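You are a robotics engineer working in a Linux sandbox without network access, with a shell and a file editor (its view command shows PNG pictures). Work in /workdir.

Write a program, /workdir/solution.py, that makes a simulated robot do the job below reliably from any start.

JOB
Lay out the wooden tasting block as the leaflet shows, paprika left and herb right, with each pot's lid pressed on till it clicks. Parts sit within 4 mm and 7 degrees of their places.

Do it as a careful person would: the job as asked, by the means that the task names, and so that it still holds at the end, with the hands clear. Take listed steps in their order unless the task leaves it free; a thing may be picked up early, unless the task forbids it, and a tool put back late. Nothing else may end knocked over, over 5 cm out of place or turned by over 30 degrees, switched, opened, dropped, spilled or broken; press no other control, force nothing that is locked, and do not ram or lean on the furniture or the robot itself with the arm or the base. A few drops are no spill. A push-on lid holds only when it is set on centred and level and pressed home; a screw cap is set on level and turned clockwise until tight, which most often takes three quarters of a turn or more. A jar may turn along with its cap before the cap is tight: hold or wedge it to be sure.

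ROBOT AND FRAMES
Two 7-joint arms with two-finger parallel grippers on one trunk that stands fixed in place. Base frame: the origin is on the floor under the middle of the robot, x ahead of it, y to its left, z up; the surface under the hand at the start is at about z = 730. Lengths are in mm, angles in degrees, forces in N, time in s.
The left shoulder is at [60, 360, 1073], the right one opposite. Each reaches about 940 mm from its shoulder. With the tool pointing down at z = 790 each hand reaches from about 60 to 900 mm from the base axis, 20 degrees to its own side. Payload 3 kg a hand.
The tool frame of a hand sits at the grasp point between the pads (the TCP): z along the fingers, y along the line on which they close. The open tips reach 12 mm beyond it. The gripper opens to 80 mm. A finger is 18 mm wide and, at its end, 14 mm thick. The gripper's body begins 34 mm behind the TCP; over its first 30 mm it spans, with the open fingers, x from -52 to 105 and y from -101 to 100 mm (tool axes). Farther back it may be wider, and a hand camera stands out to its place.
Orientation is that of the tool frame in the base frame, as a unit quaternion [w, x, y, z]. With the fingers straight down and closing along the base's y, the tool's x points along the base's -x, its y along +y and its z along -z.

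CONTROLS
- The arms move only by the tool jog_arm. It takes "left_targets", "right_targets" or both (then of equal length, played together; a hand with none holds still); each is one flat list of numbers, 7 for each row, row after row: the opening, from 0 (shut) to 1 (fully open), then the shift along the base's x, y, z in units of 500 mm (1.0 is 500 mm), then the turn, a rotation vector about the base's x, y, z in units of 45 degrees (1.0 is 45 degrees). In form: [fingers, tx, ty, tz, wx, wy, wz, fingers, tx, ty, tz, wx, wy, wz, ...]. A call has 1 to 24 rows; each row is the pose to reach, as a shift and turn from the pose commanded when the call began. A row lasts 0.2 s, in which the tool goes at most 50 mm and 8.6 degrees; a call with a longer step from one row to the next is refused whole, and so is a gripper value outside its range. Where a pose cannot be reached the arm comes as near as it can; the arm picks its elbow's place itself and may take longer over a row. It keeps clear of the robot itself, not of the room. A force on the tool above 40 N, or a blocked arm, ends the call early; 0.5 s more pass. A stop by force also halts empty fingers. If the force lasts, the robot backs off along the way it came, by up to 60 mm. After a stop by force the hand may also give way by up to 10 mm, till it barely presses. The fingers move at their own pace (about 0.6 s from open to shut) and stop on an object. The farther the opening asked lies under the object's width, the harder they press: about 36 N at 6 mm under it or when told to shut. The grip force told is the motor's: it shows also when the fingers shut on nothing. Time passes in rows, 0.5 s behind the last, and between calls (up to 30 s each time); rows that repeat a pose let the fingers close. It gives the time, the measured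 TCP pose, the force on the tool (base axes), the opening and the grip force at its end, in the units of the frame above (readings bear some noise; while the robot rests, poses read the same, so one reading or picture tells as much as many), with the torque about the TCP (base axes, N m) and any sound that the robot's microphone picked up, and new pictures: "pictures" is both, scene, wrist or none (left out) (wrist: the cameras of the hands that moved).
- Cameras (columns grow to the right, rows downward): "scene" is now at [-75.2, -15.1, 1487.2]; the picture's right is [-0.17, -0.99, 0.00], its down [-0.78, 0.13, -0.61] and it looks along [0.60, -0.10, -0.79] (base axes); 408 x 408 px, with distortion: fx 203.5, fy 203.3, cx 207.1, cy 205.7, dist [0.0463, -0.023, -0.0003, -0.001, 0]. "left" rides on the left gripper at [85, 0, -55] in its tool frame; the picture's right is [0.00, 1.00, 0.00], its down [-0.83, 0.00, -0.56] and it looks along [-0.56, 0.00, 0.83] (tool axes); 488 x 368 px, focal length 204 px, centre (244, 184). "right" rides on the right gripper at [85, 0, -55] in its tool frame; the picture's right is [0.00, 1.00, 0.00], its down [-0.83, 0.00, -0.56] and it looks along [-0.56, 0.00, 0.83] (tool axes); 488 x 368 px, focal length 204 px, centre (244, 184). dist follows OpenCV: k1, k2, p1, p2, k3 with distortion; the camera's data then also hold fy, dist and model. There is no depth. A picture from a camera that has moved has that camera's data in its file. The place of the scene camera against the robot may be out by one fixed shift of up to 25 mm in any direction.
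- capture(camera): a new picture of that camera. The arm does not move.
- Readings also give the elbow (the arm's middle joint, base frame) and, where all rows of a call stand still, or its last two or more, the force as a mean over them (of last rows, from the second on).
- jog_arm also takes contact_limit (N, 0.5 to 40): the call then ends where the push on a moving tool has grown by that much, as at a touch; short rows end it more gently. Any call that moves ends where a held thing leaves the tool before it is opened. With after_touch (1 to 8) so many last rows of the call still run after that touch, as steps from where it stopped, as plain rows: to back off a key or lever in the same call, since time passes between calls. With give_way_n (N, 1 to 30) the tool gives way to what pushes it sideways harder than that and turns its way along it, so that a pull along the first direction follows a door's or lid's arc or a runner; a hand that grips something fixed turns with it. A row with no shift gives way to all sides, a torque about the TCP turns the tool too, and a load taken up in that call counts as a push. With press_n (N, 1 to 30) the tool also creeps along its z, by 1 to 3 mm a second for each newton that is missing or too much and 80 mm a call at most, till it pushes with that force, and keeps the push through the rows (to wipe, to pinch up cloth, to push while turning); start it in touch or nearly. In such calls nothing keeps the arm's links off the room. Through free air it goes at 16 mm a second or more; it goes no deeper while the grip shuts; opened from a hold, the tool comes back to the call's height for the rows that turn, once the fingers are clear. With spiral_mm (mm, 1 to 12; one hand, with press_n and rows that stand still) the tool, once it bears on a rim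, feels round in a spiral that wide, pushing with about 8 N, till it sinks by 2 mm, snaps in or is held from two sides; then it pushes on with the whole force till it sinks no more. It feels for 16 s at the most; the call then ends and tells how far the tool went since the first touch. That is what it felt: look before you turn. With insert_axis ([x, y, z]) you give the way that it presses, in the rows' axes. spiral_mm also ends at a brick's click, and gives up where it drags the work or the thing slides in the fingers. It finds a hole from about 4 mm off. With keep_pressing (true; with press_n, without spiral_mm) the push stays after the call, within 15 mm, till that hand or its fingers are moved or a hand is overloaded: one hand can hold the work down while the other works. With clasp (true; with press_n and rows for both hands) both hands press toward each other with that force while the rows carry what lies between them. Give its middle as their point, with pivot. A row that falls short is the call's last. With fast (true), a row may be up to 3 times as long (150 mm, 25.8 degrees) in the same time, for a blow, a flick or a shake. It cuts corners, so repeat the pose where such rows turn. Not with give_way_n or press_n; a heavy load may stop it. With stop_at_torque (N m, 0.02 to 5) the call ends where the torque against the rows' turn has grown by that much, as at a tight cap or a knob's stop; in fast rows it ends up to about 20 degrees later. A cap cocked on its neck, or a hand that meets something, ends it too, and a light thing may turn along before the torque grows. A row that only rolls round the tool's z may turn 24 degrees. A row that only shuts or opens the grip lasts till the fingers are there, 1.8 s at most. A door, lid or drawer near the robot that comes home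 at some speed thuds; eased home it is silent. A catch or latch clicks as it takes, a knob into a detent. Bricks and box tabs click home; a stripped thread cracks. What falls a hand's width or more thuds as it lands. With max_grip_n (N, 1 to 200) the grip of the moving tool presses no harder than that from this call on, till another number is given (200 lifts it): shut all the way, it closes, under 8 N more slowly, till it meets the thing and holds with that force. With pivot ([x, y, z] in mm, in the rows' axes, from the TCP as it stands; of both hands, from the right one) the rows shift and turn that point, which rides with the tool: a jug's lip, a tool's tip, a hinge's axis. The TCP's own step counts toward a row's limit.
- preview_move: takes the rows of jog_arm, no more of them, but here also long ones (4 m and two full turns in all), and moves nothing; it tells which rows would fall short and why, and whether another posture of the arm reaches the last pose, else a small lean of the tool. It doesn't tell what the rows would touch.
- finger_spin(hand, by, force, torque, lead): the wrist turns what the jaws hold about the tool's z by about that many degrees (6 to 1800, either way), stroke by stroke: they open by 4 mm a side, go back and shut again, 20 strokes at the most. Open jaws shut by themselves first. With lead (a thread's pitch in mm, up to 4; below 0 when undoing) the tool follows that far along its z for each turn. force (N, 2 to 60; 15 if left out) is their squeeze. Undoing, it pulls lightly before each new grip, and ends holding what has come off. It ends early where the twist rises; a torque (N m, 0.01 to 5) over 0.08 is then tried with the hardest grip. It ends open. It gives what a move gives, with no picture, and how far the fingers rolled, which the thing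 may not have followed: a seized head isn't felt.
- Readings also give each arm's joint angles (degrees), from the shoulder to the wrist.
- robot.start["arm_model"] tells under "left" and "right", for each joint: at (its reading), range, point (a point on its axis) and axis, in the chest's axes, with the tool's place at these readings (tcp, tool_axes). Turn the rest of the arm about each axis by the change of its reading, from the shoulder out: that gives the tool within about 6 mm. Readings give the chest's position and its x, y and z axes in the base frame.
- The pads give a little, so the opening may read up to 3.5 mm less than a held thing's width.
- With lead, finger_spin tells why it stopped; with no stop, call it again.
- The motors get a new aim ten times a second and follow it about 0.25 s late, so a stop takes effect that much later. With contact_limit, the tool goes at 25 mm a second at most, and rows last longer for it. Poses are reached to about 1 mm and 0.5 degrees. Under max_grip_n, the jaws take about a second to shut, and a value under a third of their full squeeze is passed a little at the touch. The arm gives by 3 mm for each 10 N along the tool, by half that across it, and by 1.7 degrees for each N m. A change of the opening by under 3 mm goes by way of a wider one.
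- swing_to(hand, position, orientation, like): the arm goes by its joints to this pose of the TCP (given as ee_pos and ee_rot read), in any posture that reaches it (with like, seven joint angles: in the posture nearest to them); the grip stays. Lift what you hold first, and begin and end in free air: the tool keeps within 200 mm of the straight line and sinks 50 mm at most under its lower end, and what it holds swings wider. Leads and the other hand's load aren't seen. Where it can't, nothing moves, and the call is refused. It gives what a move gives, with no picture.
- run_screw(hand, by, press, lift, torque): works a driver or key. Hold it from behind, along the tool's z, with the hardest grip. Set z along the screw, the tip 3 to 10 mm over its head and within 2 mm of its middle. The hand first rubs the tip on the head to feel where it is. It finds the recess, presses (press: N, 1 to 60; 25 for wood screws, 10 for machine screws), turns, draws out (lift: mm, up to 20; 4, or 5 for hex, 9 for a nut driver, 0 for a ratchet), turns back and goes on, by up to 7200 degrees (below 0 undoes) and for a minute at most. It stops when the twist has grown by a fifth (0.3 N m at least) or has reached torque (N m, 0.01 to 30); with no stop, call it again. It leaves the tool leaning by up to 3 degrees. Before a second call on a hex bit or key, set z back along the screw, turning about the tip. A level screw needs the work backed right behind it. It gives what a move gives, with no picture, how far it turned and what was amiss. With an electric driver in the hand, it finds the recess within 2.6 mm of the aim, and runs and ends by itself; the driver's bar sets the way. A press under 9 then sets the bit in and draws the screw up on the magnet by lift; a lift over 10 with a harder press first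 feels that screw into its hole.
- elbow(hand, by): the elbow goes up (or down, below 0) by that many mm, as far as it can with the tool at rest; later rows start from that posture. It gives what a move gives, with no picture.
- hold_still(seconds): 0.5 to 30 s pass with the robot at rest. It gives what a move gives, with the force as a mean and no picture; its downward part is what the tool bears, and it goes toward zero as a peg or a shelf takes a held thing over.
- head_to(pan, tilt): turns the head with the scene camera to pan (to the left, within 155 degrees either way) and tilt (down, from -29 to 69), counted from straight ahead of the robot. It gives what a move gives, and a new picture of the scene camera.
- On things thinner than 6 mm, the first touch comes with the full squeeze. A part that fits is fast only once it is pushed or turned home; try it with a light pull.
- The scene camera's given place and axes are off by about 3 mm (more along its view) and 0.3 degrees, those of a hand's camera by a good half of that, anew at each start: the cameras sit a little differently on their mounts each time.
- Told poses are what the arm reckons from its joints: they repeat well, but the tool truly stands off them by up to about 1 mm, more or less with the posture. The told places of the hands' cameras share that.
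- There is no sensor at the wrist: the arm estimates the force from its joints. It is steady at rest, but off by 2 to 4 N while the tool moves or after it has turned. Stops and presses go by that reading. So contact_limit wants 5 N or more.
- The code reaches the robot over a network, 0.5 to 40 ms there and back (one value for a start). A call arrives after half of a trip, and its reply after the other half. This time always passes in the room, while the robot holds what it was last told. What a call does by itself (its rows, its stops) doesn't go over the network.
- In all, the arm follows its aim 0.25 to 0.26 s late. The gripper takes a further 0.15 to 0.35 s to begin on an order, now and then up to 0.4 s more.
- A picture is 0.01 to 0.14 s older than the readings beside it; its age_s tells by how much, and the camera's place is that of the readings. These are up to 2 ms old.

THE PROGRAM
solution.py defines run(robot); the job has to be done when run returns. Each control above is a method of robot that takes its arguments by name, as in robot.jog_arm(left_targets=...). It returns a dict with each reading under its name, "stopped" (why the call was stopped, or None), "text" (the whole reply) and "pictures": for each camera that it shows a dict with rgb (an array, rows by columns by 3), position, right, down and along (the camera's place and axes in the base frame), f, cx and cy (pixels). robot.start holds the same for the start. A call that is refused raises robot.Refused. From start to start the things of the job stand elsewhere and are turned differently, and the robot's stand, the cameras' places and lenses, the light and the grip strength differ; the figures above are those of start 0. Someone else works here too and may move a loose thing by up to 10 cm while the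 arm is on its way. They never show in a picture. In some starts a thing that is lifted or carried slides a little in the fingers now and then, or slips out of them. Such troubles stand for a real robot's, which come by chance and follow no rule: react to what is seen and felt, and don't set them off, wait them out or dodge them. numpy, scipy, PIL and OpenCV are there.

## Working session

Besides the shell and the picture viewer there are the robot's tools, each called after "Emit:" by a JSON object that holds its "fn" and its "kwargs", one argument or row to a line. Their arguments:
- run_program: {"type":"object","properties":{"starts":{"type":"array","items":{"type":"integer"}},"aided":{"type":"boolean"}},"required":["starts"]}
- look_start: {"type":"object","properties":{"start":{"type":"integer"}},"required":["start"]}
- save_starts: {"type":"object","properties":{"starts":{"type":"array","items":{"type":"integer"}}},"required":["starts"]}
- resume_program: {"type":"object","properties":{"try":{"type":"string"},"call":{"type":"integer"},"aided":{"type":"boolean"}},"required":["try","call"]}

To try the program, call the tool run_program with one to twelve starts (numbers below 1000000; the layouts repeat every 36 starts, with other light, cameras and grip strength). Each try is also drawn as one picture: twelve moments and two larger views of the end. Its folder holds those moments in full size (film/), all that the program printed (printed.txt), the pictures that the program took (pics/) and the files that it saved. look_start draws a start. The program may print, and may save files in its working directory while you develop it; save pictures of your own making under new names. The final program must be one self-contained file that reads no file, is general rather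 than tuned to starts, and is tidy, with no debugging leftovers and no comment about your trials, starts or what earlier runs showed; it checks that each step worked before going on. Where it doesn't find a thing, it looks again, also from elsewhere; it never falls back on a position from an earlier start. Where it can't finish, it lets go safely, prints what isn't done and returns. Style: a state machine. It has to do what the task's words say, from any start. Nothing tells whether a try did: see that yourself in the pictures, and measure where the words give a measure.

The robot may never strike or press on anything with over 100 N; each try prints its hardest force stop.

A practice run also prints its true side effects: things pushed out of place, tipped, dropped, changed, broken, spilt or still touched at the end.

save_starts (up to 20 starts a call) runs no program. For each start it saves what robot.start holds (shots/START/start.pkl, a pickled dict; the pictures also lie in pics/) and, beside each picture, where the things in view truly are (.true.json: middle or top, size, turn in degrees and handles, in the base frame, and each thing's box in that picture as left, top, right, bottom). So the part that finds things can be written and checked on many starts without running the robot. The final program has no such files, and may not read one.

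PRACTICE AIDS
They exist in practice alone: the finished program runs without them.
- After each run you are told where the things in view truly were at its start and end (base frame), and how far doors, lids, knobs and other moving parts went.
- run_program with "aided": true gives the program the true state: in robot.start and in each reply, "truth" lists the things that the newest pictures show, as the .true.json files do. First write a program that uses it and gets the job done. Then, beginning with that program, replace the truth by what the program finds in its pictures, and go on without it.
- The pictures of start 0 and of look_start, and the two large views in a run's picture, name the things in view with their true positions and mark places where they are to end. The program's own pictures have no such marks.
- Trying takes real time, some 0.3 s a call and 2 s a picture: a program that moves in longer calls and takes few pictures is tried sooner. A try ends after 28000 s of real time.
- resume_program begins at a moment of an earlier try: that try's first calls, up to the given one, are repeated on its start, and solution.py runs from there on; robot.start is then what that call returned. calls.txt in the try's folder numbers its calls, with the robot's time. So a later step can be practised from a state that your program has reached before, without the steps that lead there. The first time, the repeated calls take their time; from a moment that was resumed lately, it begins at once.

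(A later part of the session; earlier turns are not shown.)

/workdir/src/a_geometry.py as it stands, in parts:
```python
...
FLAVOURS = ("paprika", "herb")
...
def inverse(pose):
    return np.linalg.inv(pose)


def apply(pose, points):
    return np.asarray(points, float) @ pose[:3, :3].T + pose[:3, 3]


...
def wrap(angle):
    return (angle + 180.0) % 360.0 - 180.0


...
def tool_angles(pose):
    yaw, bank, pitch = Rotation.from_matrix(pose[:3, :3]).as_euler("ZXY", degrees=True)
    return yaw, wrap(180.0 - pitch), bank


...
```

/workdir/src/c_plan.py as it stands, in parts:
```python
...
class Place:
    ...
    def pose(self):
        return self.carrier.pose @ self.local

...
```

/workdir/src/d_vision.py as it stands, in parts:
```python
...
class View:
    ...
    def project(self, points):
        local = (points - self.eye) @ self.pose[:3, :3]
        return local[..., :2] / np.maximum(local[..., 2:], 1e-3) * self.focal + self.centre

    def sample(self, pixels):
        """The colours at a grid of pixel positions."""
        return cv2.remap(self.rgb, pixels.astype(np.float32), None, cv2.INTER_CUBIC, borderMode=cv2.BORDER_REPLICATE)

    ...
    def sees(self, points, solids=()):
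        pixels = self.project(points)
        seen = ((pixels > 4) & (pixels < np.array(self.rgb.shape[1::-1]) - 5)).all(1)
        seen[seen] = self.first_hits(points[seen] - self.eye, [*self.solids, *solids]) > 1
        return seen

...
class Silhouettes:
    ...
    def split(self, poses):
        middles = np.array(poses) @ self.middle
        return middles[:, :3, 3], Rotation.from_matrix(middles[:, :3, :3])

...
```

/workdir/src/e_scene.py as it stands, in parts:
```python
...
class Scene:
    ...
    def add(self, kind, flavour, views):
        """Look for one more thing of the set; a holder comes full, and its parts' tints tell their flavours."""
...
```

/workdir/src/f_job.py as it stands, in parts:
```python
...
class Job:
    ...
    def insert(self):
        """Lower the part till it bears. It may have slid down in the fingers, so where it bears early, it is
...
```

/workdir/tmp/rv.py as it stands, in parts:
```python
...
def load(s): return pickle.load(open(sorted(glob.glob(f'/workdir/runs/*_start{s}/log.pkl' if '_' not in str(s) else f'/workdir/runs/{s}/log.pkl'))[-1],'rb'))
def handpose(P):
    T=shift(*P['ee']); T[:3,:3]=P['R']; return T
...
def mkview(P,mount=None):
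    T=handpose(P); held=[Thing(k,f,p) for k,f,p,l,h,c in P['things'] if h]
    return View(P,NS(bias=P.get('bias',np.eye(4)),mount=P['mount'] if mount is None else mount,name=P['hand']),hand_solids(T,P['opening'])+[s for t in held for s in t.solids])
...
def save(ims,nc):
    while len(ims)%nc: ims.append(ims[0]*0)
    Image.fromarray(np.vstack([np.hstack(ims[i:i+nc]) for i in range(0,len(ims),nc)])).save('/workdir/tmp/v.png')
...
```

```bash
cd /workdir; ls runs/033_start283 runs/033_start283/film; ls start0/pics; python3 - <<'E'
import json
d=json.load(open('shots/0/pics/000_scene.true.json')) if __import__('os').path.exists('shots/0/pics/000_scene.true.json') else None
print(json.dumps(d)[:3000])
E
```

```text
runs/033_start283:
calls.pkl
calls.txt
film
film.png
log.pkl
notes.txt
pics
printed.txt
solution.py

runs/033_start283/film:
00_0s.png
01_26s.png
02_63s.png
03_95s.png
04_144s.png
05_184s.png
06_262s.png
07_326s.png
08_461s.png
09_573s.png
10_748s.png
11_828s.png
000_left.json
000_left.png
000_right.json
000_right.png
000_scene.json
000_scene.png
{"time_s": 0.0, "things": [{"name": "tasting block", "centre": [630.0, -197.0, 752.0], "size": [260.0, 150.0, 24.0], "yaw": -143.0, "tilt": 0, "foot_top_z": [740.0, 764.0], "box": [189, 162, 250, 207]}, {"name": "paprika cracker", "centre": [625.0, -393.0, 777.0], "size": [3.0, 54.0, 67.0], "yaw": -90.0, "tilt": 0, "foot_top_z": [744.0, 811.0], "box": [256, 167, 261, 182]}, {"name": "paprika cracker", "centre": [625.0, 79.0, 777.0], "size": [3.0, 54.0, 67.0], "yaw": -90.0, "tilt": 0, "foot_top_z": [744.0, 811.0], "box": [160, 179, 163, 194]}, {"name": "paprika cracker", "centre": [625.0, -449.0, 777.0], "size": [3.0, 54.0, 67.0], "yaw": -90.0, "tilt": 0, "foot_top_z": [744.0, 811.0], "box": [267, 166, 273, 181]}, {"name":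 "paprika dip pot", "centre": [833.0, -109.0, 759.0], "size": [44.0, 44.0, 38.0], "yaw": 61.0, "tilt": 0, "foot_top_z": [740.0, 778.0], "box": [191, 152, 200, 163]}, {"name": "tasting spoon", "centre": [607.0, -27.0, 785.0], "size": [21.0, 8.0, 82.0], "yaw": -90.0, "tilt": 0, "foot_top_z": [744.0, 826.0], "box": [182, 180, 186, 190]}, {"name": "paprika sign", "centre": [643.0, -494.0, 776.0], "size": [42.0, 4.0, 64.0], "yaw": -90.0, "tilt": 0, "foot_top_z": [744.0, 808.0], "box": [273, 165, 283, 173]}, {"name": "herb cracker", "centre": [625.0, 107.0, 777.0], "size": [3.0, 54.0, 67.0], "yaw": -90.0, "tilt": 0, "foot_top_z": [744.0, 811.0], "box": [154, 180, 157, 195]}, {"name": "herb cracker", "centre": [625.0, -421.0, 777.0], "size": [3.0, 54.0, 67.0], "yaw": -90.0, "tilt": 0, "foot_top_z": [744.0, 811.0], "box": [261, 166, 267, 181]}, {"name": "herb cracker", "centre": [625.0, 51.0, 777.0], "size": [3.0, 54.0, 67.0], "yaw": -90.0, "tilt": 0, "foot_top_z": [744.0, 811.0]}, {"name": "herb dip pot", "centre": [759.0, -515.0, 759.0], "size": [44.0, 44.0, 38.0], "yaw": -117.0, "tilt": 0, "foot_top_z": [740.0, 778.0], "box": [266, 153, 276, 164]}, {"name": "tasting spoon", "centre": [607.0, -527.0, 785.0], "size": [21.0, 8.0, 82.0], "yaw": -90.0, "tilt": 0, "foot_top_z": [744.0, 826.0], "box": [283, 167, 291, 177]}, {"name": "herb sign", "centre": [643.0, 6.0, 776.0], "size": [42.0, 4.0, 64.0], "yaw": -90.0, "tilt": 0, "foot_top_z": [744.0, 808.0], "box": [172, 177, 181, 186]}, {"name": "orange pot lid", "centre": [837.0, -534.0, 746.0], "size": [51.0, 51.0, 12.0], "yaw": -167.0, "tilt": 0, "foot_top_z": [740.0, 752.0], "box": [264, 147, 274, 155]}, {"name": "green pot lid", "centre": [778.0, 41.0, 746.0], "size": [51.0, 51.0, 12.0], "yaw": 125.0, "tilt": 0, "foot_top_z": [740.0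, 752.0], "box": [163, 165, 174, 173]}, {"name": "slotted holder", "centre": [625.0, 40.0, 750.0], "size": [170.0, 75.0, 20.0], "yaw": -90.0, "tilt": 0, "foot_top_z": [740.0, 760.0], "box": [152, 181, 189, 200]}]}
```

```bash
cd /workdir; cat tmp/rv.py; sed -n 205,275p runs/033_start283/notes.txt | cut -c1-200
```

```text
import sys,glob,pickle,time; sys.path[:0]=['/workdir/src','/workdir/tmp']
from f_job import *
from types import SimpleNamespace as NS
from PIL import Image
from functools import lru_cache
np.set_printoptions(precision=2,suppress=True,linewidth=170)
@lru_cache(4)
def load(s): return pickle.load(open(sorted(glob.glob(f'/workdir/runs/*_start{s}/log.pkl' if '_' not in str(s) else f'/workdir/runs/{s}/log.pkl'))[-1],'rb'))
def handpose(P):
    T=shift(*P['ee']); T[:3,:3]=P['R']; return T
def scene_at(P):
    S=Scene(); S.things=[Thing(k,f,p,None,bool(l or h)) for k,f,p,l,h,c in P['things']]
    for t,(k,f,p,l,h,c) in zip(S.things,P['things']):
        if c is not None: t.put_on(S.things[c],inverse(P['things'][c][2])@p)
    S.block=S.things[0] if S.things else None; S.board=S.things[1] if len(S.things)>1 else None
    return S
def mkview(P,mount=None):
    T=handpose(P); held=[Thing(k,f,p) for k,f,p,l,h,c in P['things'] if h]
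    return View(P,NS(bias=P.get('bias',np.eye(4)),mount=P['mount'] if mount is None else mount,name=P['hand']),hand_solids(T,P['opening'])+[s for t in held for s in t.solids])
if 'hand_solids' not in globals():
    def hand_solids(T,op):
        lo,hi,n=gripper_boxes(op); return [(T,a-1,b+1) for a,b in zip(lo[:n+1],hi[:n+1])]
def draw(v,looks,pose,solids,sc=2,reach=1.5,im=None):
    im=cv2.resize(v.rgb.astype(np.uint8),None,fx=sc,fy=sc,interpolation=cv2.INTER_CUBIC) if im is None else np.ascontiguousarray(im[::-1,::-1])
    S=Sighting(looks,pose,[v],solids,reach); m,c=S.peaks()
    for p,o in zip(S.pixels,c&(np.abs(m)<0.8)): cv2.circle(im,tuple(int(round(x)) for x in (p+0.5)*sc-0.5),1,(0,255,255) if o else (255,0,255),-1)
    return np.ascontiguousarray(im[::-1,::-1])
def save(ims,nc):
    while len(ims)%nc: ims.append(ims[0]*0)
    Image.fromarray(np.vstack([np.hstack(ims[i:i+nc]) for i in range(0,len(ims),nc)])).save('/workdir/tmp/v.png')
if __name__=='__main__':
    sc=float(sys.argv[1]); nc=int(sys.argv[2]); ims=[]
    for a in sys.argv[3:]:
        s,i,*kinds=a.split(':'); P=load(s)[int(i)]; v=mkview(P); S=scene_at(P); im=None
        for t in S.things:
            if t.kind in kinds and not t.lost: im=draw(v,t.looks,t.pose,S.solids(t),sc,im=im)
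        if im is None: im=np.ascontiguousarray(cv2.resize(P['rgb'],None,fx=sc,fy=sc,interpolation=cv2.INTER_CUBIC)[::-1,::-1])
        cv2.putText(im,f"{s} {i} {P['tag']}",(5,15),0,0.5,(255,255,0),1); ims.append(im)
    save(ims,nc)
 548.7 #375     touch 8 left 1.1 op 50.3
 548.7 #376   HEARD snap
 551.4 #376     touch 16 left -2.6 op 50.3
 551.4 #376 RELEASE HERB LID pic 78
 555.3 #379     fit block 1 n93 s0.84 l0.84 d0.12 a1.00 move -0.2 0.1 -0.00 (644.7 -121.7 764.0 y-153.6 l0.0)
 557.2 #380 CHOOSE pic 79
 557.2 #380   plan spoon left cost 4 tilt -0 from (647.8 67.1 744.0 y-90.3 l0.0) to block (720.9 -41.4 746.0 y-153.6 l0.0) spin 0 
 557.2 #380 APPROACH SPOON pic 79
 561.5 #384     fit holder 1 n106 s0.83 l0.83 d0.13 a1.00 move -0.1 -0.0 0.14 (666.2 134.1 760.0 y-90.2 l0.0)
 563.3 #386     fit holder 2 n216 s0.95 l1.00 d0.13 a1.00 move 0.4 -0.0 0.06 (666.2 133.7 760.0 y-90.1 l0.0)
 563.3 #386 GRASP SPOON pic 81
 571.3 #391   held op 5.8
 571.3 #391 CARRY SPOON pic 81
 574.3 #394     fit block 1 n87 s0.97 l0.97 d0.30 a1.00 move 0.5 -0.5 -0.10 (644.0 -121.5 764.0 y-153.7 l0.0)
 576.1 #396     fit block 2 n148 s0.92 l0.89 d0.25 a1.00 move -0.3 0.0 -0.07 (644.3 -121.3 764.0 y-153.7 l0.0)
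 576.1 #396 INSERT SPOON pic 83
 581.9 #398     touch 8 left 0.2 op 5.8
 581.9 #398 RELEASE SPOON pic 83
 584.8 #401     fit block 1 n59 s0.97 l0.97 d0.26 a1.00 move -0.4 0.5 0.17 (644.8 -121.6 764.0 y-153.6 l0.0)
 584.8 #401     confirm spoon True 0.95
 586.2 #402 CHOOSE pic 84
 586.2 #402   plan spoon right cost 5 tilt 0 from (647.1 -433.4 744.0 y-90.3 l0.0) to block (534.8 -133.9 746.0 y-153.6 l0.0) spin 0 
 586.2 #402 APPROACH SPOON pic 84
 597.2 #409     fit holder 1 n181 s1.00 l1.00 d0.18 a1.00 move 0.1 -0.2 -0.06 (665.2 -366.6 760.0 y-90.3 l0.0)
 599.0 #411     fit holder 2 n298 s0.97 l0.94 d0.14 a1.00 move -0.0 0.1 -0.01 (665.4 -366.6 760.0 y-90.4 l0.0)
 599.0 #411 GRASP SPOON pic 86
 607.0 #416   held op 5.8
 607.0 #416 CARRY SPOON pic 86
 607.0 #417   HEARD thud
 607.0 #417   STOPPED stopped (right hand): the held thing left the tool; the commanded pose is now the measured one
 609.4 #417   SETBACK the right arm was stopped: stopped (right hand): the held thing left the tool; the commanded pose is now the measured one
 609.4 #417 RECOVER SPOON pic 86
 610.5 #418 CHOOSE pic 86
 610.5 #418 SEEK pic 86
 621.1 #427     silhouette spoon 3 q0.71 (642.9 -309.0 780.1 y-137.1 l118.2) 
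 635.4 #436     silhouette spoon 3 q0.79 (643.1 -309.4 782.1 y171.3 l117.9) 
 635.4 #436     spoon (643.1 -309.4 782.1 y178.5 l117.9) 
 635.4 #436 CHOOSE pic 92
 635.4 #436   plan spoon right cost 52 tilt 0 from (643.1 -309.4 782.1 y178.5 l117.9) to block (534.8 -133.9 746.0 y-153.6 l0.0) spin 0 PINCH w8 at [ 0.  0. 12.]
 635.4 #436 APPROACH SPOON pic 92
 643.7 #442 GRASP SPOON pic 94
 651.8 #447   held op 7.1
 651.8 #447 OFFER SPOON pic 94
 664.9 #456 TAKE_OVER SPOON pic 94
 670.6 #459   taken left True [ 0.  0. 60.] op 5.4 7.1 F [-1.2, 1.5, 4.0]
 670.6 #459 WITHDRAW SPOON pic 94
 680.6 #465 DIVERT SPOON pic 94
 680.6 #465   plan spoon left cost 2 tilt 43 from (519.8 -0.1 970.2 y-169.0 l61.8) to block (534.8 -133.9 746.0 y-153.6 l0.0) spin 0 
 680.6 #465 CARRY SPOON pic 94
 685.1 #469     fit block 1 n63 s0.76 l0.76 d0.26 a1.00 move 0.3 -0.3 0.06 (644.4 -121.5 764.0 y-153.5 l0.0)
 686.9 #471     fit block 2 n114 s0.76 l0.78 d0.20 a1.00 move -0.1 -0.2 -0.06 (644.5 -121.3 764.0 y-153.5 l0.0)
 686.9 #471 INSERT SPOON pic 96
 692.3 #473     touch 8 left 1.7 op 5.4
 692.3 #473 RELEASE SPOON pic 96
 695.5 #476     fit block 1 n34 s0.67 l0.67 d0.26 a1.00 move -0.4 -0.1 0.15 (644.8 -121.0 764.0 y-153.4 l0.0)
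 695.5 #476     confirm spoon True 1.00
 696.9 #477 CHOOSE pic 97
 696.9 #477 INSPECT pic 97
 713.5 #490     fit block 3 n207 s0.84 l0.92 d0.13 a1.00 move 0.5 0.5 -0.39 (644.6 -121.7 764.0 y-153.8 l0.0)
 713.5 #490     confirm paprika cracker True 0.98
 713.5 #490     confirm paprika cracker True 0.87
 713.5 #490     confirm paprika cracker True 0.98
 713.5 #490     confirm herb cracker True 0.99
 713.5 #490     confirm herb cracker True 0.95
 713.5 #490     confirm herb cracker True 1.00
 713.5 #490     confirm paprika sign True 0.81
 713.5 #490     confirm herb sign True 0.98
 713.5 #490     confirm spoon True 0.88
 713.5 #490     confirm spoon True 1.00
 713.5 #490   TIPPING [(np.float64(-22.0), np.float64(-7.5)), (np.float64(-48.0), np.float64(7.5)), (np.float64(22.0), np.float64(-7.5)), (np.float64(-74.0), np.float64(7.5)), (np.float64(48.0), np.fl
 713.5 #490 STRAIGHTEN pic 100
```

```bash
cd /workdir; cat > tmp/sp1.py <<'E'
import sys; sys.path.insert(0,'/workdir/tmp')
from rv import *
def crop(P,pt,half=32,sc=8):
    v=mkview(P); px=v.project(np.array([pt],float))[0]; d=(np.array(pt)-v.eye)@v.pose[:3,2]; h=max(12,half*v.focal/d)
    M=np.array([[-128/h,0,128+px[0]*128/h],[0,-128/h,128+px[1]*128/h]])
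    im=cv2.warpAffine(P['rgb'],M,(256,256),flags=cv2.INTER_CUBIC)
    return np.ascontiguousarray(im)
ims=[]
L=load(sys.argv[1])
for i in map(int,sys.argv[2:]):
    P=L[i]
    for k,f,p,l,h,c in P['things']:
        if k=='spoon':
            v=mkview(P); pt=apply(p,[0,0,62])
            if v.sees(np.array([pt]))[0] or h:
                if np.linalg.norm(pt-v.eye)<260:
                    im=crop(P,pt); e=apply(inverse(p),v.eye); cv2.putText(im,f"{i} {P['tag'][:8]} az{np.degrees(np.arctan2(e[1],e[0])):.0f}",(5,15),0,0.5,(255,0,0),1); ims.append(im)
save(ims,6)
E
python3 tmp/sp1.py 033_start283 79 80 81 82 83 84 85 89 90 91 92 93 94 95 96 97 98 99 100 101 102 103 104 105
```

```text
(no output)
```

View /workdir/tmp/v.png

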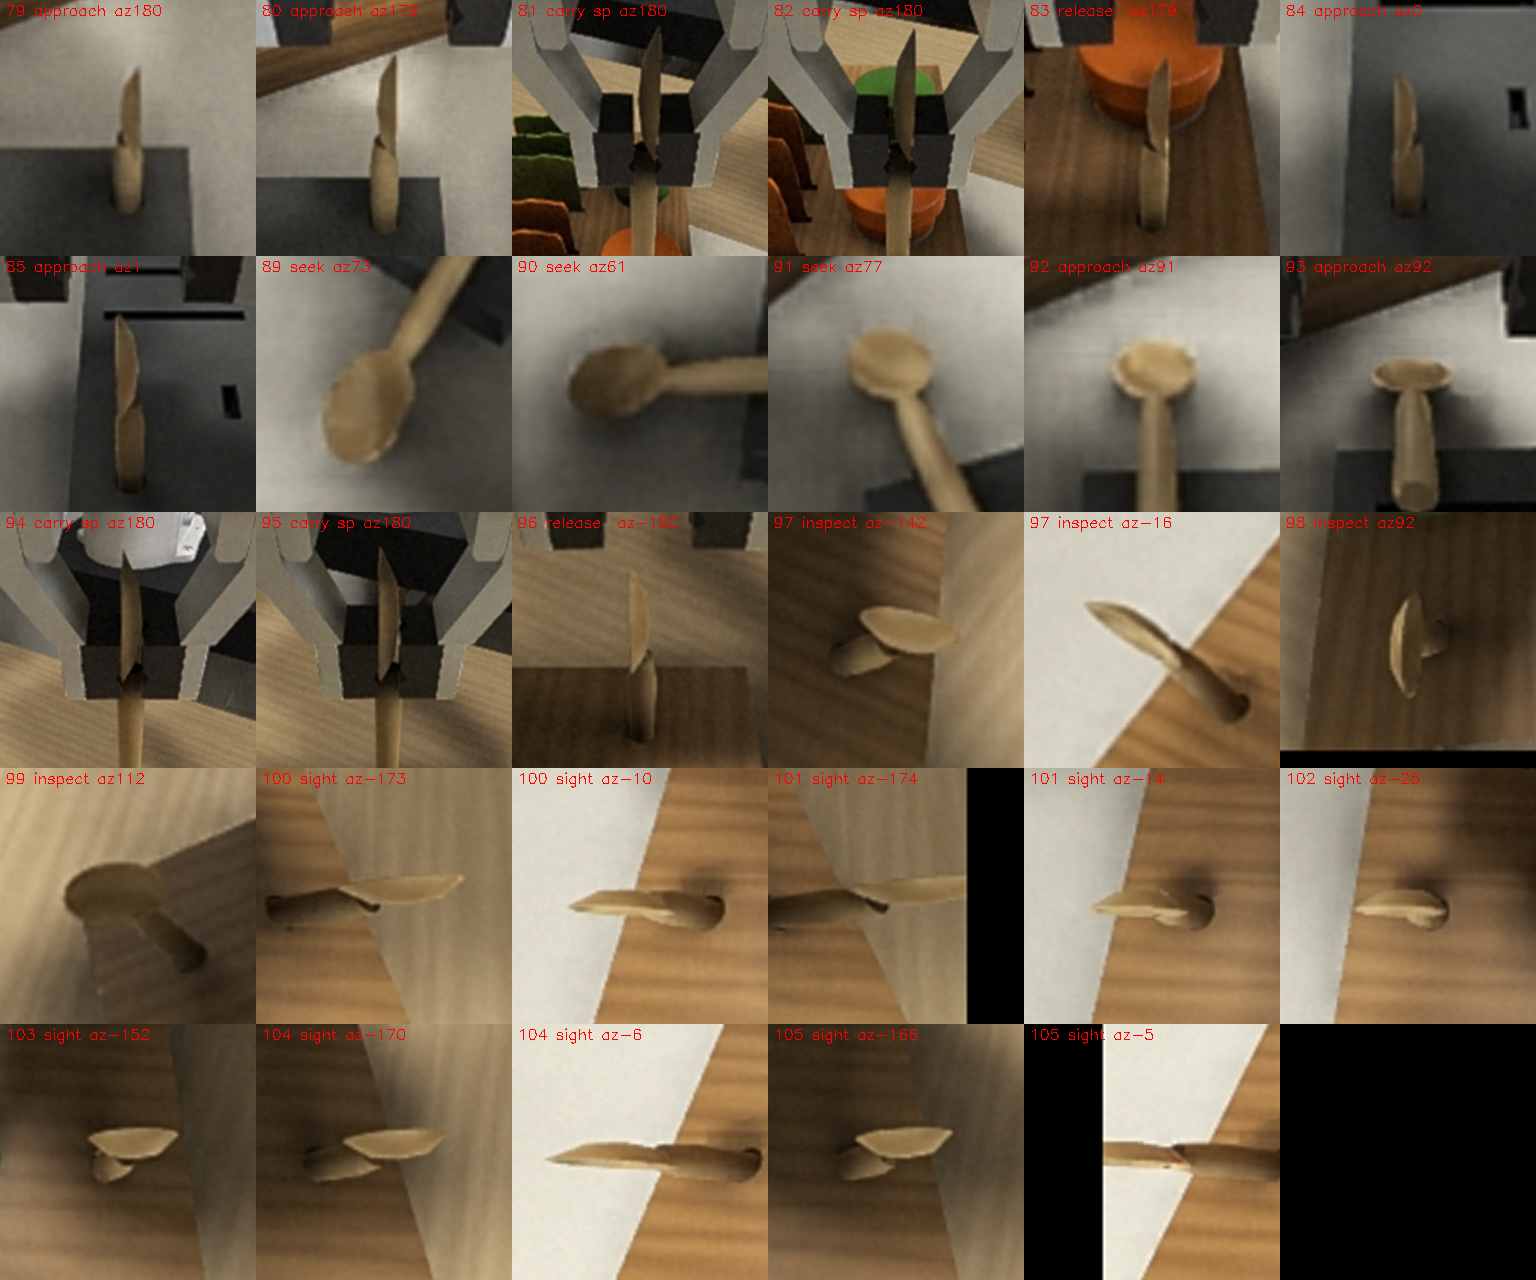

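```bash
cd /workdir; cat > tmp/sp2.py <<'E'
import sys; sys.path.insert(0,'/workdir/tmp')
from rv import *
def crop(P,pt,half=36):
    v=mkview(P); px=v.project(np.array([pt],float))[0]; d=(np.array(pt)-v.eye)@v.pose[:3,2]; h=max(12,half*v.focal/d)
    M=np.array([[-128/h,0,128+px[0]*128/h],[0,-128/h,128+px[1]*128/h]])
    return np.ascontiguousarray(cv2.warpAffine(P['rgb'],M,(256,256),flags=cv2.INTER_CUBIC))
ims=[]
L=load(sys.argv[1]); C=[]
for i,P in enumerate(L):
    for k,f,p,l,h,c in P.get('things',[]):
        if k=='sign' and not l:
            v=mkview(P); pt=apply(p,[0,0,48]); e=apply(inverse(p),v.eye)-[0,0,48]
            if v.sees(np.array([pt]))[0]:
                C.append((abs(e[1])/np.linalg.norm(e)**2,np.sign(e[1]),f,i,pt,e))
for f in FLAVOURS:
  for side in (-1,1):
    for q,s,ff,i,pt,e in sorted([c for c in C if c[1]==side and c[2]==f],key=lambda c:-c[0])[:6]:
        im=crop(L[i],pt); cv2.putText(im,f"{i} {L[i]['tag'][:8]} az{np.degrees(np.arctan2(e[1],e[0])):.0f}",(5,15),0,0.5,(255,0,0),1); ims.append(im)
save(ims,6)
E
python3 tmp/sp2.py 033_start283
```

```text
(no output)
```

View /workdir/tmp/v.png

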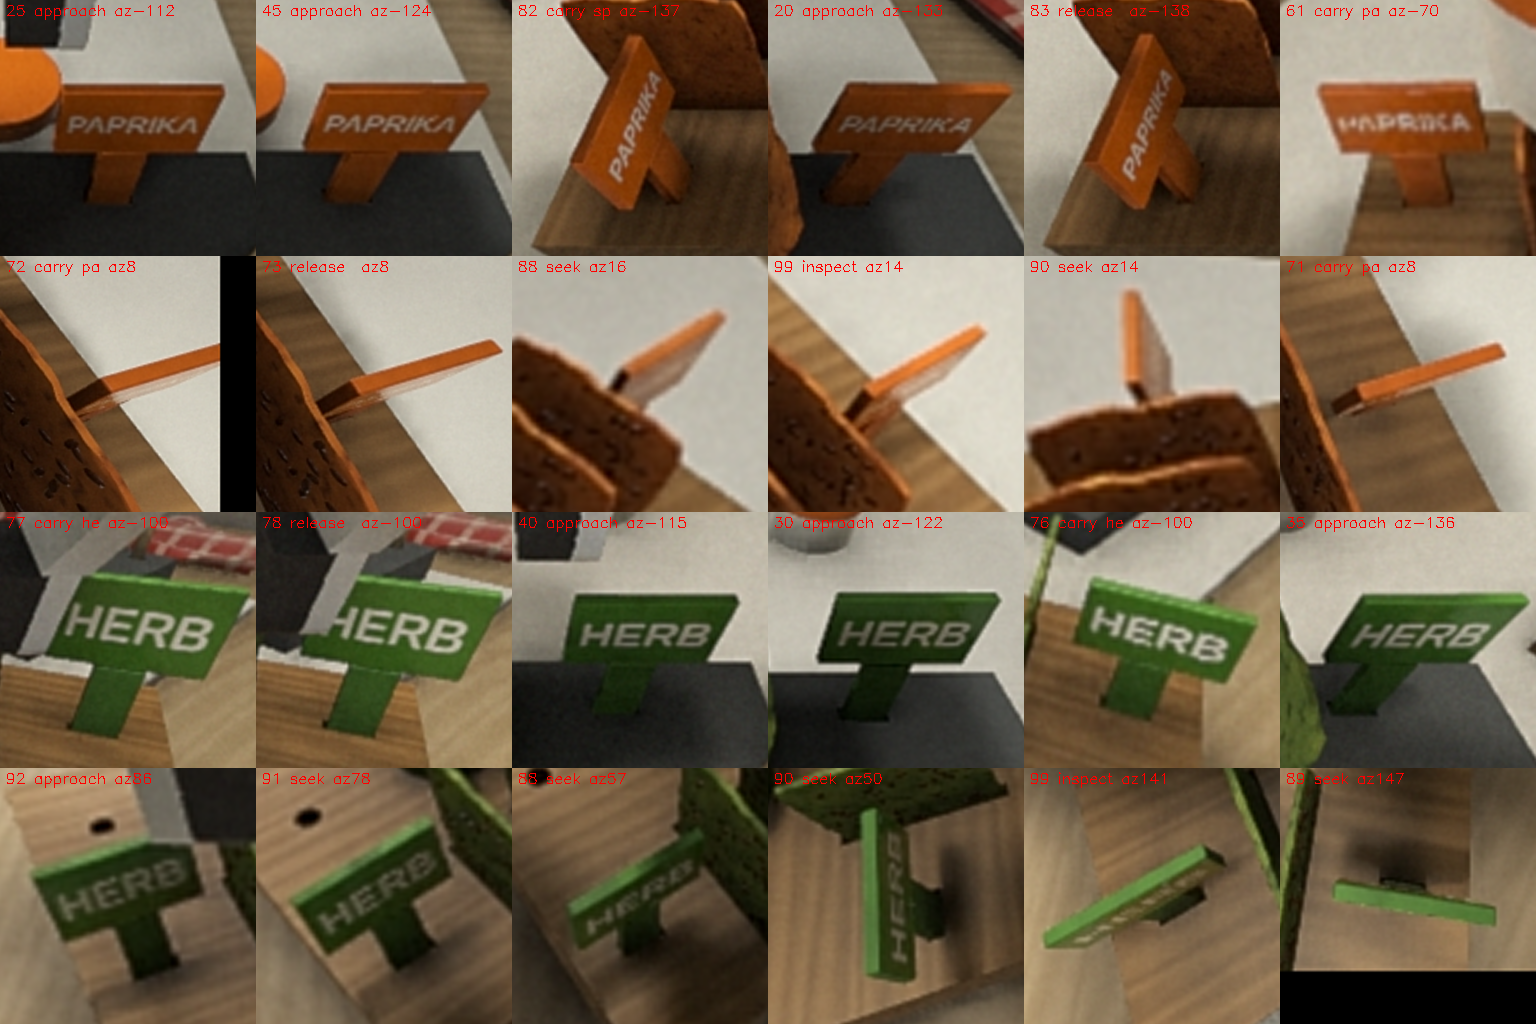

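```bash
cd /workdir; cat > tmp/sp3.py <<'E'
import sys; sys.path.insert(0,'/workdir/tmp')
from rv import *
out=[]
for f in sorted(glob.glob('/workdir/runs/0[23]*/log.pkl')):
    try: L=pickle.load(open(f,'rb'))
    except Exception: continue
    for i,P in enumerate(L):
        if isinstance(P,dict) and any(k=='spoon' and h for k,fl,p,l,h,c in P.get('things',[]) if True) if isinstance(P,dict) and P.get('things') and len(P['things'][0])==6 else False:
            Q={k:v for k,v in P.items() if k!='truth'}; Q['run']=f.split('/')[-2]; Q['i']=i; out.append(Q)
pickle.dump(out,open('/workdir/tmp/spoons.pkl','wb')); print(len(out), len({q['run'] for q in out}))
E
python3 tmp/sp3.py
```

```text
370 88
```

```bash
cd /workdir; cat > tmp/sp4.py <<'E'
import sys; sys.path.insert(0,'/workdir/tmp')
from rv import *
D=pickle.load(open('/workdir/tmp/spoons.pkl','rb'))
ims=[]
seen=set()
for P in D:
    p=next(p for k,f,p,l,h,c in P['things'] if h)
    g=inverse(p)@handpose(P); key=(round(tool_angles(g)[1]/4),round(g[2,3]/2),round(wrap(tool_angles(g)[0])/90)%4)
    n=sum(k[0]==key for k in seen)
    if n>=3 or P['i']%2: continue
    seen.add((key,P['run'],P['i']))
    v=mkview(P); e=apply(inverse(p),v.eye)
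    ys,zs=np.meshgrid(np.linspace(-12,12,120),np.linspace(95,40,275))
    pts=apply(p,np.stack([0*ys,ys,zs],-1))
    im=v.sample(v.project(pts)).clip(0,255).astype(np.uint8)
    im[:,60]=im[:,60]//2+np.array([127,0,0],np.uint8)
    for z in (60,70,80): im[int((95-z)*5),:8]=255,0,0
    cv2.putText(im,f"{P['run'][-3:]} t{tool_angles(g)[1]:.0f} {g[2,3]:.0f}",(2,12),0,0.4,(255,255,0),1); ims.append(im)
print(len(ims))
save(ims[:52],13)
E
python3 tmp/sp4.py
```

```text
13
```

View /workdir/tmp/v.png

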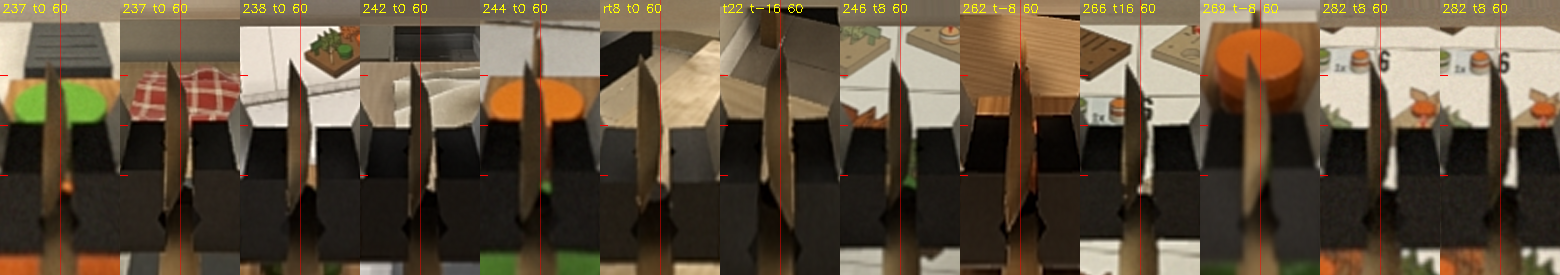

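```bash
cd /workdir; cat > tmp/sp5.py <<'E'
import sys; sys.path.insert(0,'/workdir/tmp')
from rv import *
D=pickle.load(open('/workdir/tmp/spoons.pkl','rb'))
res={}
V=[]
for P in D:
    p=next(p for k,f,p,l,h,c in P['things'] if h); V.append((P,p,mkview(P)))
def score(v,p,ys,zs,dz=0):
    Y,Z=np.meshgrid(ys,zs+dz)
    a,b=[v.sample(v.project(apply(p,np.stack([0*Y,s*Y,Z],-1)))) for s in (-1,1)]
    w=lambda c:(c[...,0]-c[...,2])/(c.mean(-1)+20)
    return w(a).mean()-w(b).mean()
for name,ys,zs in [('a',np.linspace(2,3.5,4),np.arange(52,58.)),('b',np.linspace(2.8,3.8,4),np.arange(50,70.)),('c',np.linspace(2,4,5),np.arange(48,62.)),('d',np.linspace(2.5,4,5),np.arange(48,64.))]:
  for dz in (0,):
    s=np.array([score(v,p,ys,zs,dz) for P,p,v in V])
    print(name,dz,np.percentile(s,[0,2,5,10,50,90]),[(V[i][0]['run'][2:],V[i][0]['i'],round(float(s[i]),2)) for i in np.where(s<0.03)[0]])
E
python3 tmp/sp5.py
```

```text
a 0 [-0.38 -0.21 -0.12 -0.07  0.1   0.25] [('0_start238', 76, 0.01), ('0_start238', 77, -0.05), ('0_start238', 82, 0.03), ('0_start241', 84, -0.03), ('0_start241', 85, -0.02), ('0_start243', 88, 0.02), ('1_start3', 85, -0.02), ('1_start3', 86, 0.01), ('1_start3', 173, -0.05), ('1_start3', 174, -0.01), ('1_start8', 93, -0.0), ('1_start8', 94, 0.01), ('2_start15', 91, -0.0), ('2_start15', 92, 0.01), ('2_start22', 110, -0.17), ('2_start22', 111, -0.21), ('2_start4', 242, -0.01), ('2_start4', 244, 0.03), ('2_start7', 115, 0.0), ('2_start7', 116, -0.01), ('3_start243', 104, -0.05), ('3_start247', 91, -0.19), ('3_start250', 108, -0.1), ('3_start250', 109, -0.13), ('5_start15', 91, -0.0), ('5_start15', 92, -0.0), ('5_start15', 114, -0.09), ('5_start15', 115, -0.1), ('5_start22', 106, 0.0), ('5_start22', 107, 0.0), ('5_start22', 167, -0.07), ('5_start22', 168, -0.01),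 ('5_start4', 107, 0.0), ('5_start4', 108, -0.02), ('5_start4', 125, -0.17), ('5_start4', 138, -0.11), ('5_start4', 139, -0.02), ('5_start4', 144, -0.05), ('6_start250', 81, -0.14), ('6_start250', 82, -0.14), ('6_start263', 76, -0.11), ('6_start263', 77, -0.04), ('7_start252', 76, -0.04), ('7_start252', 77, 0.01), ('7_start252', 81, 0.02), ('7_start253', 71, -0.06), ('7_start253', 72, -0.09), ('7_start253', 76, -0.1), ('7_start253', 77, -0.06), ('7_start254', 71, -0.25), ('7_start254', 72, -0.18), ('7_start255', 76, -0.02), ('7_start260', 76, -0.06), ('7_start261', 76, -0.05), ('7_start261', 77, -0.07), ('7_start261', 81, -0.11), ('7_start261', 82, -0.07), ('7_start262', 82, -0.07), ('7_start264', 76, -0.2), ('7_start264', 77, -0.26), ('8_start267', 86, -0.03), ('8_start267', 87, 0.03), ('8_start270', 77, 0.0), ('8_start270', 82, -0.04), ('8_start270', 83, 0.01), ('8_start272', 85, 0.03), ('8_start273', 71, -0.22), ('8_start273', 72, -0.26), ('8_start274', 76, -0.02), ('8_start274', 77, -0.01), ('8_start274', 81, -0.01), ('8_start274', 82, 0.03), ('8_start275', 72, -0.37), ('8_start277', 81, -0.03), ('9_start274', 81, 0.03), ('9_start274', 82, 0.01), ('9_start274', 86, -0.04), ('9_start274', 87, 0.02), ('9_start278', 77, 0.01), ('9_start279', 72, -0.07), ('9_start279', 77, -0.01), ('9_start281', 108, -0.01), ('0_start282', 86, 0.01), ('0_start282', 87, -0.05), ('0_start282', 91, 0.0), ('0_start282', 92, -0.01), ('0_start283', 81, -0.05), ('0_start287', 81, -0.0), ('0_start288', 76, -0.06), ('0_start289', 81, -0.18), ('0_start289', 82, -0.16), ('0_start297', 76, -0.11), ('0_start297', 77, -0.06), ('0_start297', 81, -0.12), ('0_start297', 82, 0.01), ('1_start274', 81, 0.01), ('1_start274', 86, -0.02), ('1_start282', 76, -0.02), ('1_start282', 77, -0.06), ('1_start282', 81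, -0.0), ('1_start283', 76, -0.38), ('1_start287', 76, -0.1), ('1_start297', 76, -0.12), ('1_start297', 77, -0.12), ('1_start297', 82, -0.01), ('3_start264', 76, -0.23), ('3_start264', 77, -0.19), ('3_start274', 76, -0.01), ('3_start274', 77, 0.01), ('3_start274', 81, -0.0), ('3_start274', 82, 0.01), ('3_start282', 76, -0.04), ('3_start282', 77, -0.02), ('3_start282', 81, -0.04), ('3_start282', 82, -0.01), ('3_start283', 94, -0.03), ('3_start283', 95, -0.03)]
b 0 [-0.32 -0.24 -0.2  -0.13  0.09  0.27] [('0_start238', 76, -0.0), ('0_start238', 77, -0.13), ('0_start238', 81, -0.04), ('0_start241', 84, -0.05), ('0_start241', 85, -0.05), ('0_start242', 82, -0.08), ('1_start3', 85, -0.02), ('1_start3', 86, -0.01), ('1_start3', 173, -0.01), ('1_start3', 174, -0.15), ('1_start8', 93, -0.0), ('1_start8', 94, 0.0), ('2_start15', 91, -0.01), ('2_start15', 92, 0.0), ('2_start22', 110, -0.04), ('2_start22', 111, -0.02), ('2_start7', 115, -0.01), ('2_start7', 116, -0.02), ('3_start245', 77, 0.01), ('3_start245', 78, -0.12), ('3_start245', 82, -0.11), ('3_start245', 83, -0.26), ('3_start246', 72, 0.03), ('3_start246', 76, -0.02), ('3_start246', 77, -0.22), ('3_start247', 91, -0.05), ('3_start247', 92, -0.17), ('3_start249', 85, -0.05), ('3_start249', 89, -0.23), ('3_start249', 90, -0.07), ('3_start250', 108, -0.2), ('3_start250', 109, -0.2), ('3_start251', 81, 0.03), ('3_start251', 82, 0.01), ('5_start15', 91, -0.0), ('5_start15', 92, 0.0), ('5_start15', 114, -0.16), ('5_start15', 115, -0.21), ('5_start22', 106, -0.0), ('5_start22', 107, -0.01), ('5_start4', 107, 0.0), ('5_start4', 108, -0.01), ('5_start4', 125, -0.13), ('5_start4', 138, -0.12), ('5_start4', 139, -0.01), ('6_start250', 81, -0.14), ('6_start250', 82, -0.21), ('6_start263', 76, -0.05), ('6_start263', 77, -0.07), ('7_start252',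 76, -0.17), ('7_start252', 77, 0.01), ('7_start252', 81, -0.08), ('7_start252', 82, -0.21), ('7_start253', 71, -0.1), ('7_start253', 72, -0.2), ('7_start253', 76, -0.14), ('7_start253', 77, -0.03), ('7_start254', 71, -0.22), ('7_start254', 72, -0.1), ('7_start255', 76, -0.02), ('7_start258', 97, -0.18), ('7_start259', 76, 0.03), ('7_start260', 76, -0.03), ('7_start261', 76, -0.04), ('7_start261', 77, -0.12), ('7_start261', 81, -0.1), ('7_start262', 81, -0.06), ('7_start262', 82, -0.19), ('7_start262', 86, -0.15), ('7_start264', 76, -0.19), ('7_start264', 77, -0.24), ('8_start267', 81, -0.02), ('8_start267', 86, -0.07), ('8_start267', 87, -0.21), ('8_start268', 81, -0.11), ('8_start268', 82, 0.03), ('8_start270', 77, -0.06), ('8_start270', 82, 0.0), ('8_start272', 85, -0.32), ('8_start273', 71, -0.23), ('8_start273', 72, -0.25), ('8_start274', 76, -0.07), ('8_start274', 77, -0.15), ('8_start274', 81, -0.11), ('8_start274', 82, -0.04), ('8_start275', 71, -0.12), ('8_start275', 72, -0.25), ('8_start276', 76, -0.07), ('8_start277', 81, -0.01), ('8_start277', 82, 0.01), ('9_start258', 77, -0.06), ('9_start274', 81, -0.05), ('9_start274', 82, -0.15), ('9_start274', 86, -0.11), ('9_start274', 87, -0.04), ('9_start278', 71, -0.01), ('9_start279', 71, -0.06), ('9_start279', 72, -0.12), ('9_start279', 77, -0.06), ('9_start281', 108, -0.13), ('9_start281', 109, -0.13), ('0_start282', 86, 0.02), ('0_start282', 87, -0.06), ('0_start282', 91, -0.04), ('0_start282', 92, -0.32), ('0_start283', 82, -0.06), ('0_start287', 81, 0.0), ('0_start287', 82, -0.04), ('0_start288', 71, -0.01), ('0_start288', 76, -0.09), ('0_start288', 77, -0.15), ('0_start289', 81, -0.19), ('0_start289', 82, -0.09), ('0_start297', 76, -0.11), ('0_start297', 77, -0.03), ('0_start297', 81, -0.1), ('0_start297', 82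, 0.02), ('0_start313', 76, -0.05), ('0_start313', 77, -0.11), ('1_start274', 81, -0.02), ('1_start274', 82, -0.03), ('1_start274', 86, -0.11), ('1_start274', 87, -0.04), ('1_start282', 76, -0.01), ('1_start282', 77, -0.1), ('1_start282', 81, -0.05), ('1_start282', 82, -0.26), ('1_start283', 76, -0.07), ('1_start283', 77, 0.03), ('1_start287', 76, -0.1), ('1_start287', 77, -0.19), ('1_start297', 76, -0.11), ('1_start297', 77, -0.12), ('1_start297', 82, -0.05), ('3_start264', 76, -0.19), ('3_start264', 77, -0.11), ('3_start274', 76, -0.08), ('3_start274', 77, -0.08), ('3_start274', 81, -0.08), ('3_start274', 82, -0.03), ('3_start282', 76, 0.01), ('3_start282', 77, -0.06), ('3_start282', 81, -0.08), ('3_start282', 82, -0.26), ('3_start287', 71, 0.02), ('3_start287', 76, 0.01), ('3_start287', 77, -0.14)]
c 0 [-0.28 -0.2  -0.14 -0.1   0.07  0.21] [('0_start238', 76, -0.11), ('0_start238', 77, -0.13), ('0_start238', 81, -0.02), ('0_start238', 82, -0.0), ('0_start241', 84, -0.03), ('0_start241', 85, -0.04), ('0_start242', 82, -0.01), ('0_start243', 88, 0.0), ('1_start3', 85, -0.01), ('1_start3', 86, -0.0), ('1_start3', 173, -0.02), ('1_start3', 174, -0.08), ('1_start8', 93, -0.0), ('1_start8', 94, 0.0), ('2_start15', 91, -0.01), ('2_start15', 92, 0.01), ('2_start22', 110, -0.03), ('2_start22', 111, -0.04), ('2_start7', 115, 0.0), ('2_start7', 116, -0.01), ('3_start243', 103, -0.01), ('3_start243', 104, -0.02), ('3_start245', 77, 0.03), ('3_start245', 78, -0.05), ('3_start245', 82, -0.1), ('3_start245', 83, -0.07), ('3_start246', 72, 0.02), ('3_start246', 76, -0.07), ('3_start246', 77, -0.04), ('3_start247', 91, -0.15), ('3_start247', 92, -0.03), ('3_start249', 84, -0.07), ('3_start249', 85, -0.04), ('3_start250', 108, -0.18), ('3_start250', 109, -0.15), ('5_start15', 91, 0.01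), ('5_start15', 92, 0.0), ('5_start15', 114, -0.14), ('5_start15', 115, -0.09), ('5_start22', 106, 0.0), ('5_start22', 107, -0.0), ('5_start4', 107, 0.0), ('5_start4', 108, -0.02), ('5_start4', 125, -0.11), ('5_start4', 138, -0.08), ('5_start4', 139, -0.0), ('6_start250', 81, -0.21), ('6_start250', 82, -0.17), ('6_start263', 76, -0.07), ('6_start263', 77, -0.04), ('7_start252', 76, -0.11), ('7_start252', 77, -0.01), ('7_start252', 81, -0.11), ('7_start252', 82, -0.08), ('7_start253', 71, -0.13), ('7_start253', 72, -0.15), ('7_start253', 76, -0.09), ('7_start253', 77, -0.07), ('7_start254', 71, -0.28), ('7_start254', 72, -0.14), ('7_start255', 76, -0.06), ('7_start258', 97, -0.01), ('7_start260', 76, -0.05), ('7_start261', 76, -0.1), ('7_start261', 77, -0.1), ('7_start261', 81, -0.1), ('7_start261', 82, -0.03), ('7_start262', 81, 0.01), ('7_start262', 82, -0.12), ('7_start262', 86, -0.0), ('7_start264', 76, -0.2), ('7_start264', 77, -0.24), ('8_start267', 86, -0.08), ('8_start267', 87, -0.04), ('8_start268', 81, -0.05), ('8_start270', 77, 0.0), ('8_start270', 82, -0.05), ('8_start270', 83, 0.0), ('8_start272', 84, -0.01), ('8_start272', 85, -0.09), ('8_start273', 71, -0.23), ('8_start273', 72, -0.26), ('8_start273', 76, 0.03), ('8_start274', 76, -0.08), ('8_start274', 77, -0.09), ('8_start274', 81, -0.11), ('8_start274', 82, -0.02), ('8_start275', 71, -0.01), ('8_start275', 72, -0.24), ('8_start276', 76, 0.02), ('8_start277', 81, -0.03), ('8_start277', 82, 0.0), ('9_start274', 81, -0.07), ('9_start274', 82, -0.08), ('9_start274', 86, -0.12), ('9_start274', 87, -0.02), ('9_start279', 71, -0.13), ('9_start279', 72, -0.14), ('9_start279', 76, 0.0), ('9_start279', 77, -0.03), ('9_start281', 108, -0.05), ('9_start281', 109, -0.05), ('0_start282', 86, 0.01), ('0_start282', 87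, -0.1), ('0_start282', 91, -0.1), ('0_start282', 92, -0.14), ('0_start283', 81, -0.02), ('0_start287', 81, -0.05), ('0_start287', 82, 0.03), ('0_start288', 71, 0.01), ('0_start288', 76, -0.1), ('0_start288', 77, -0.03), ('0_start289', 81, -0.13), ('0_start289', 82, -0.1), ('0_start297', 76, -0.09), ('0_start297', 77, -0.06), ('0_start297', 81, -0.09), ('0_start297', 82, 0.02), ('0_start313', 76, -0.06), ('0_start313', 77, -0.06), ('0_start313', 82, 0.02), ('1_start274', 81, -0.06), ('1_start274', 82, -0.02), ('1_start274', 86, -0.11), ('1_start274', 87, -0.0), ('1_start282', 76, 0.01), ('1_start282', 77, -0.12), ('1_start282', 81, -0.09), ('1_start282', 82, -0.08), ('1_start283', 76, -0.08), ('1_start286', 81, 0.03), ('1_start287', 76, -0.16), ('1_start287', 77, -0.05), ('1_start297', 76, -0.08), ('1_start297', 77, -0.1), ('1_start297', 81, 0.01), ('1_start297', 82, -0.02), ('3_start264', 76, -0.24), ('3_start264', 77, -0.15), ('3_start274', 76, -0.09), ('3_start274', 77, -0.06), ('3_start274', 81, -0.08), ('3_start274', 82, -0.02), ('3_start282', 76, -0.01), ('3_start282', 77, -0.07), ('3_start282', 81, -0.14), ('3_start282', 82, -0.1), ('3_start287', 76, -0.03), ('3_start287', 77, -0.02)]
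d 0 [-1.39 -0.22 -0.16 -0.12  0.07  0.23] [('0_start238', 76, -0.1), ('0_start238', 77, -0.13), ('0_start238', 81, -0.07), ('0_start238', 82, -0.0), ('0_start241', 84, -0.04), ('0_start241', 85, -0.06), ('0_start242', 82, -0.04), ('0_start243', 88, 0.02), ('1_start3', 85, -0.01), ('1_start3', 86, -0.0), ('1_start3', 173, -0.02), ('1_start3', 174, -0.1), ('1_start8', 93, -0.0), ('1_start8', 94, 0.0), ('2_start15', 91, -0.01), ('2_start15', 92, 0.01), ('2_start22', 110, -0.02), ('2_start22', 111, -0.02), ('2_start7', 115, -0.0), ('2_start7', 116, -0.01), ('3_start243', 103, 0.01), ('3_start243', 104, 0.01), ('3_start245', 77, 0.02), ('3_start245', 78, -0.09), ('3_start245', 82, -0.1), ('3_start245', 83, -0.14), ('3_start246', 72, -0.0), ('3_start246', 76, -0.07), ('3_start246', 77, -0.11), ('3_start247', 91, -0.13), ('3_start247', 92, -0.08), ('3_start249', 84, -0.08), ('3_start249', 85, -0.06), ('3_start249', 89, -0.08), ('3_start249', 90, 0.03), ('3_start250', 108, -0.18), ('3_start250', 109, -0.17), ('3_start251', 81, 0.02), ('3_start251', 82, 0.03), ('5_start15', 91, 0.0), ('5_start15', 92, 0.0), ('5_start15', 114, -0.16), ('5_start15', 115, -0.15), ('5_start22', 106, 0.0), ('5_start22', 107, -0.0), ('5_start4', 107, 0.0), ('5_start4', 108, -0.02), ('5_start4', 125, -0.14), ('5_start4', 138, -0.09), ('5_start4', 139, -0.0), ('6_start250', 81, -0.2), ('6_start250', 82, -0.2), ('6_start263', 76, -0.08), ('6_start263', 77, -0.06), ('7_start252', 76, -0.15), ('7_start252', 77, -0.02), ('7_start252', 81, -0.11), ('7_start252', 82, -0.13), ('7_start253', 71, -0.12), ('7_start253', 72, -0.19), ('7_start253', 76, -0.12), ('7_start253', 77, -0.07), ('7_start254', 71, -0.27), ('7_start254', 72, -0.14), ('7_start255', 76, -0.08), ('7_start258', 97, -0.06), ('7_start260', 76, -0.04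), ('7_start261', 76, -0.1), ('7_start261', 77, -0.11), ('7_start261', 81, -0.12), ('7_start261', 82, -0.02), ('7_start262', 81, -0.03), ('7_start262', 82, -0.16), ('7_start262', 86, -0.08), ('7_start264', 76, -0.21), ('7_start264', 77, -0.25), ('8_start267', 81, 0.01), ('8_start267', 86, -0.1), ('8_start267', 87, -0.1), ('8_start268', 81, -0.08), ('8_start268', 82, 0.02), ('8_start270', 77, -0.05), ('8_start270', 82, -0.02), ('8_start270', 83, 0.01), ('8_start272', 84, 0.0), ('8_start272', 85, -0.18), ('8_start273', 71, -0.25), ('8_start273', 72, -0.27), ('8_start273', 76, 0.01), ('8_start274', 76, -0.08), ('8_start274', 77, -0.12), ('8_start274', 81, -0.12), ('8_start274', 82, -0.04), ('8_start275', 71, -0.05), ('8_start275', 72, -0.24), ('8_start276', 76, -0.03), ('8_start276', 77, 0.03), ('8_start277', 81, -0.03), ('8_start277', 82, -0.0), ('9_start274', 81, -0.07), ('9_start274', 82, -0.12), ('9_start274', 86, -0.13), ('9_start274', 87, -0.05), ('9_start278', 71, 0.02), ('9_start279', 71, -0.13), ('9_start279', 72, -0.15), ('9_start279', 76, -0.0), ('9_start279', 77, -0.05), ('9_start281', 108, -0.09), ('9_start281', 109, -0.09), ('0_start282', 86, 0.01), ('0_start282', 87, -0.12), ('0_start282', 91, -0.09), ('0_start282', 92, -0.22), ('0_start283', 81, 0.0), ('0_start287', 81, -0.04), ('0_start287', 82, -0.01), ('0_start288', 71, -0.01), ('0_start288', 76, -0.11), ('0_start288', 77, -0.07), ('0_start289', 81, -0.16), ('0_start289', 82, -0.1), ('0_start297', 76, -0.09), ('0_start297', 77, -0.05), ('0_start297', 81, -0.1), ('0_start297', 82, -0.0), ('0_start313', 76, -0.09), ('0_start313', 77, -0.1), ('0_start313', 81, 0.03), ('0_start313', 82, 0.01), ('0_start317', 82, -1.39), ('1_start274', 81, -0.05), ('1_start274', 82, -0.03), ('1_start274', 86, -0.12), ('1_start274',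 87, -0.03), ('1_start282', 76, -0.0), ('1_start282', 77, -0.12), ('1_start282', 81, -0.09), ('1_start282', 82, -0.15), ('1_start283', 76, -0.07), ('1_start287', 76, -0.15), ('1_start287', 77, -0.1), ('1_start297', 76, -0.08), ('1_start297', 77, -0.11), ('1_start297', 81, 0.0), ('1_start297', 82, -0.03), ('3_start264', 76, -0.24), ('3_start264', 77, -0.15), ('3_start274', 76, -0.09), ('3_start274', 77, -0.07), ('3_start274', 81, -0.08), ('3_start274', 82, -0.04), ('3_start282', 76, -0.0), ('3_start282', 77, -0.09), ('3_start282', 81, -0.13), ('3_start282', 82, -0.17), ('3_start287', 76, -0.02), ('3_start287', 77, -0.06)]
```

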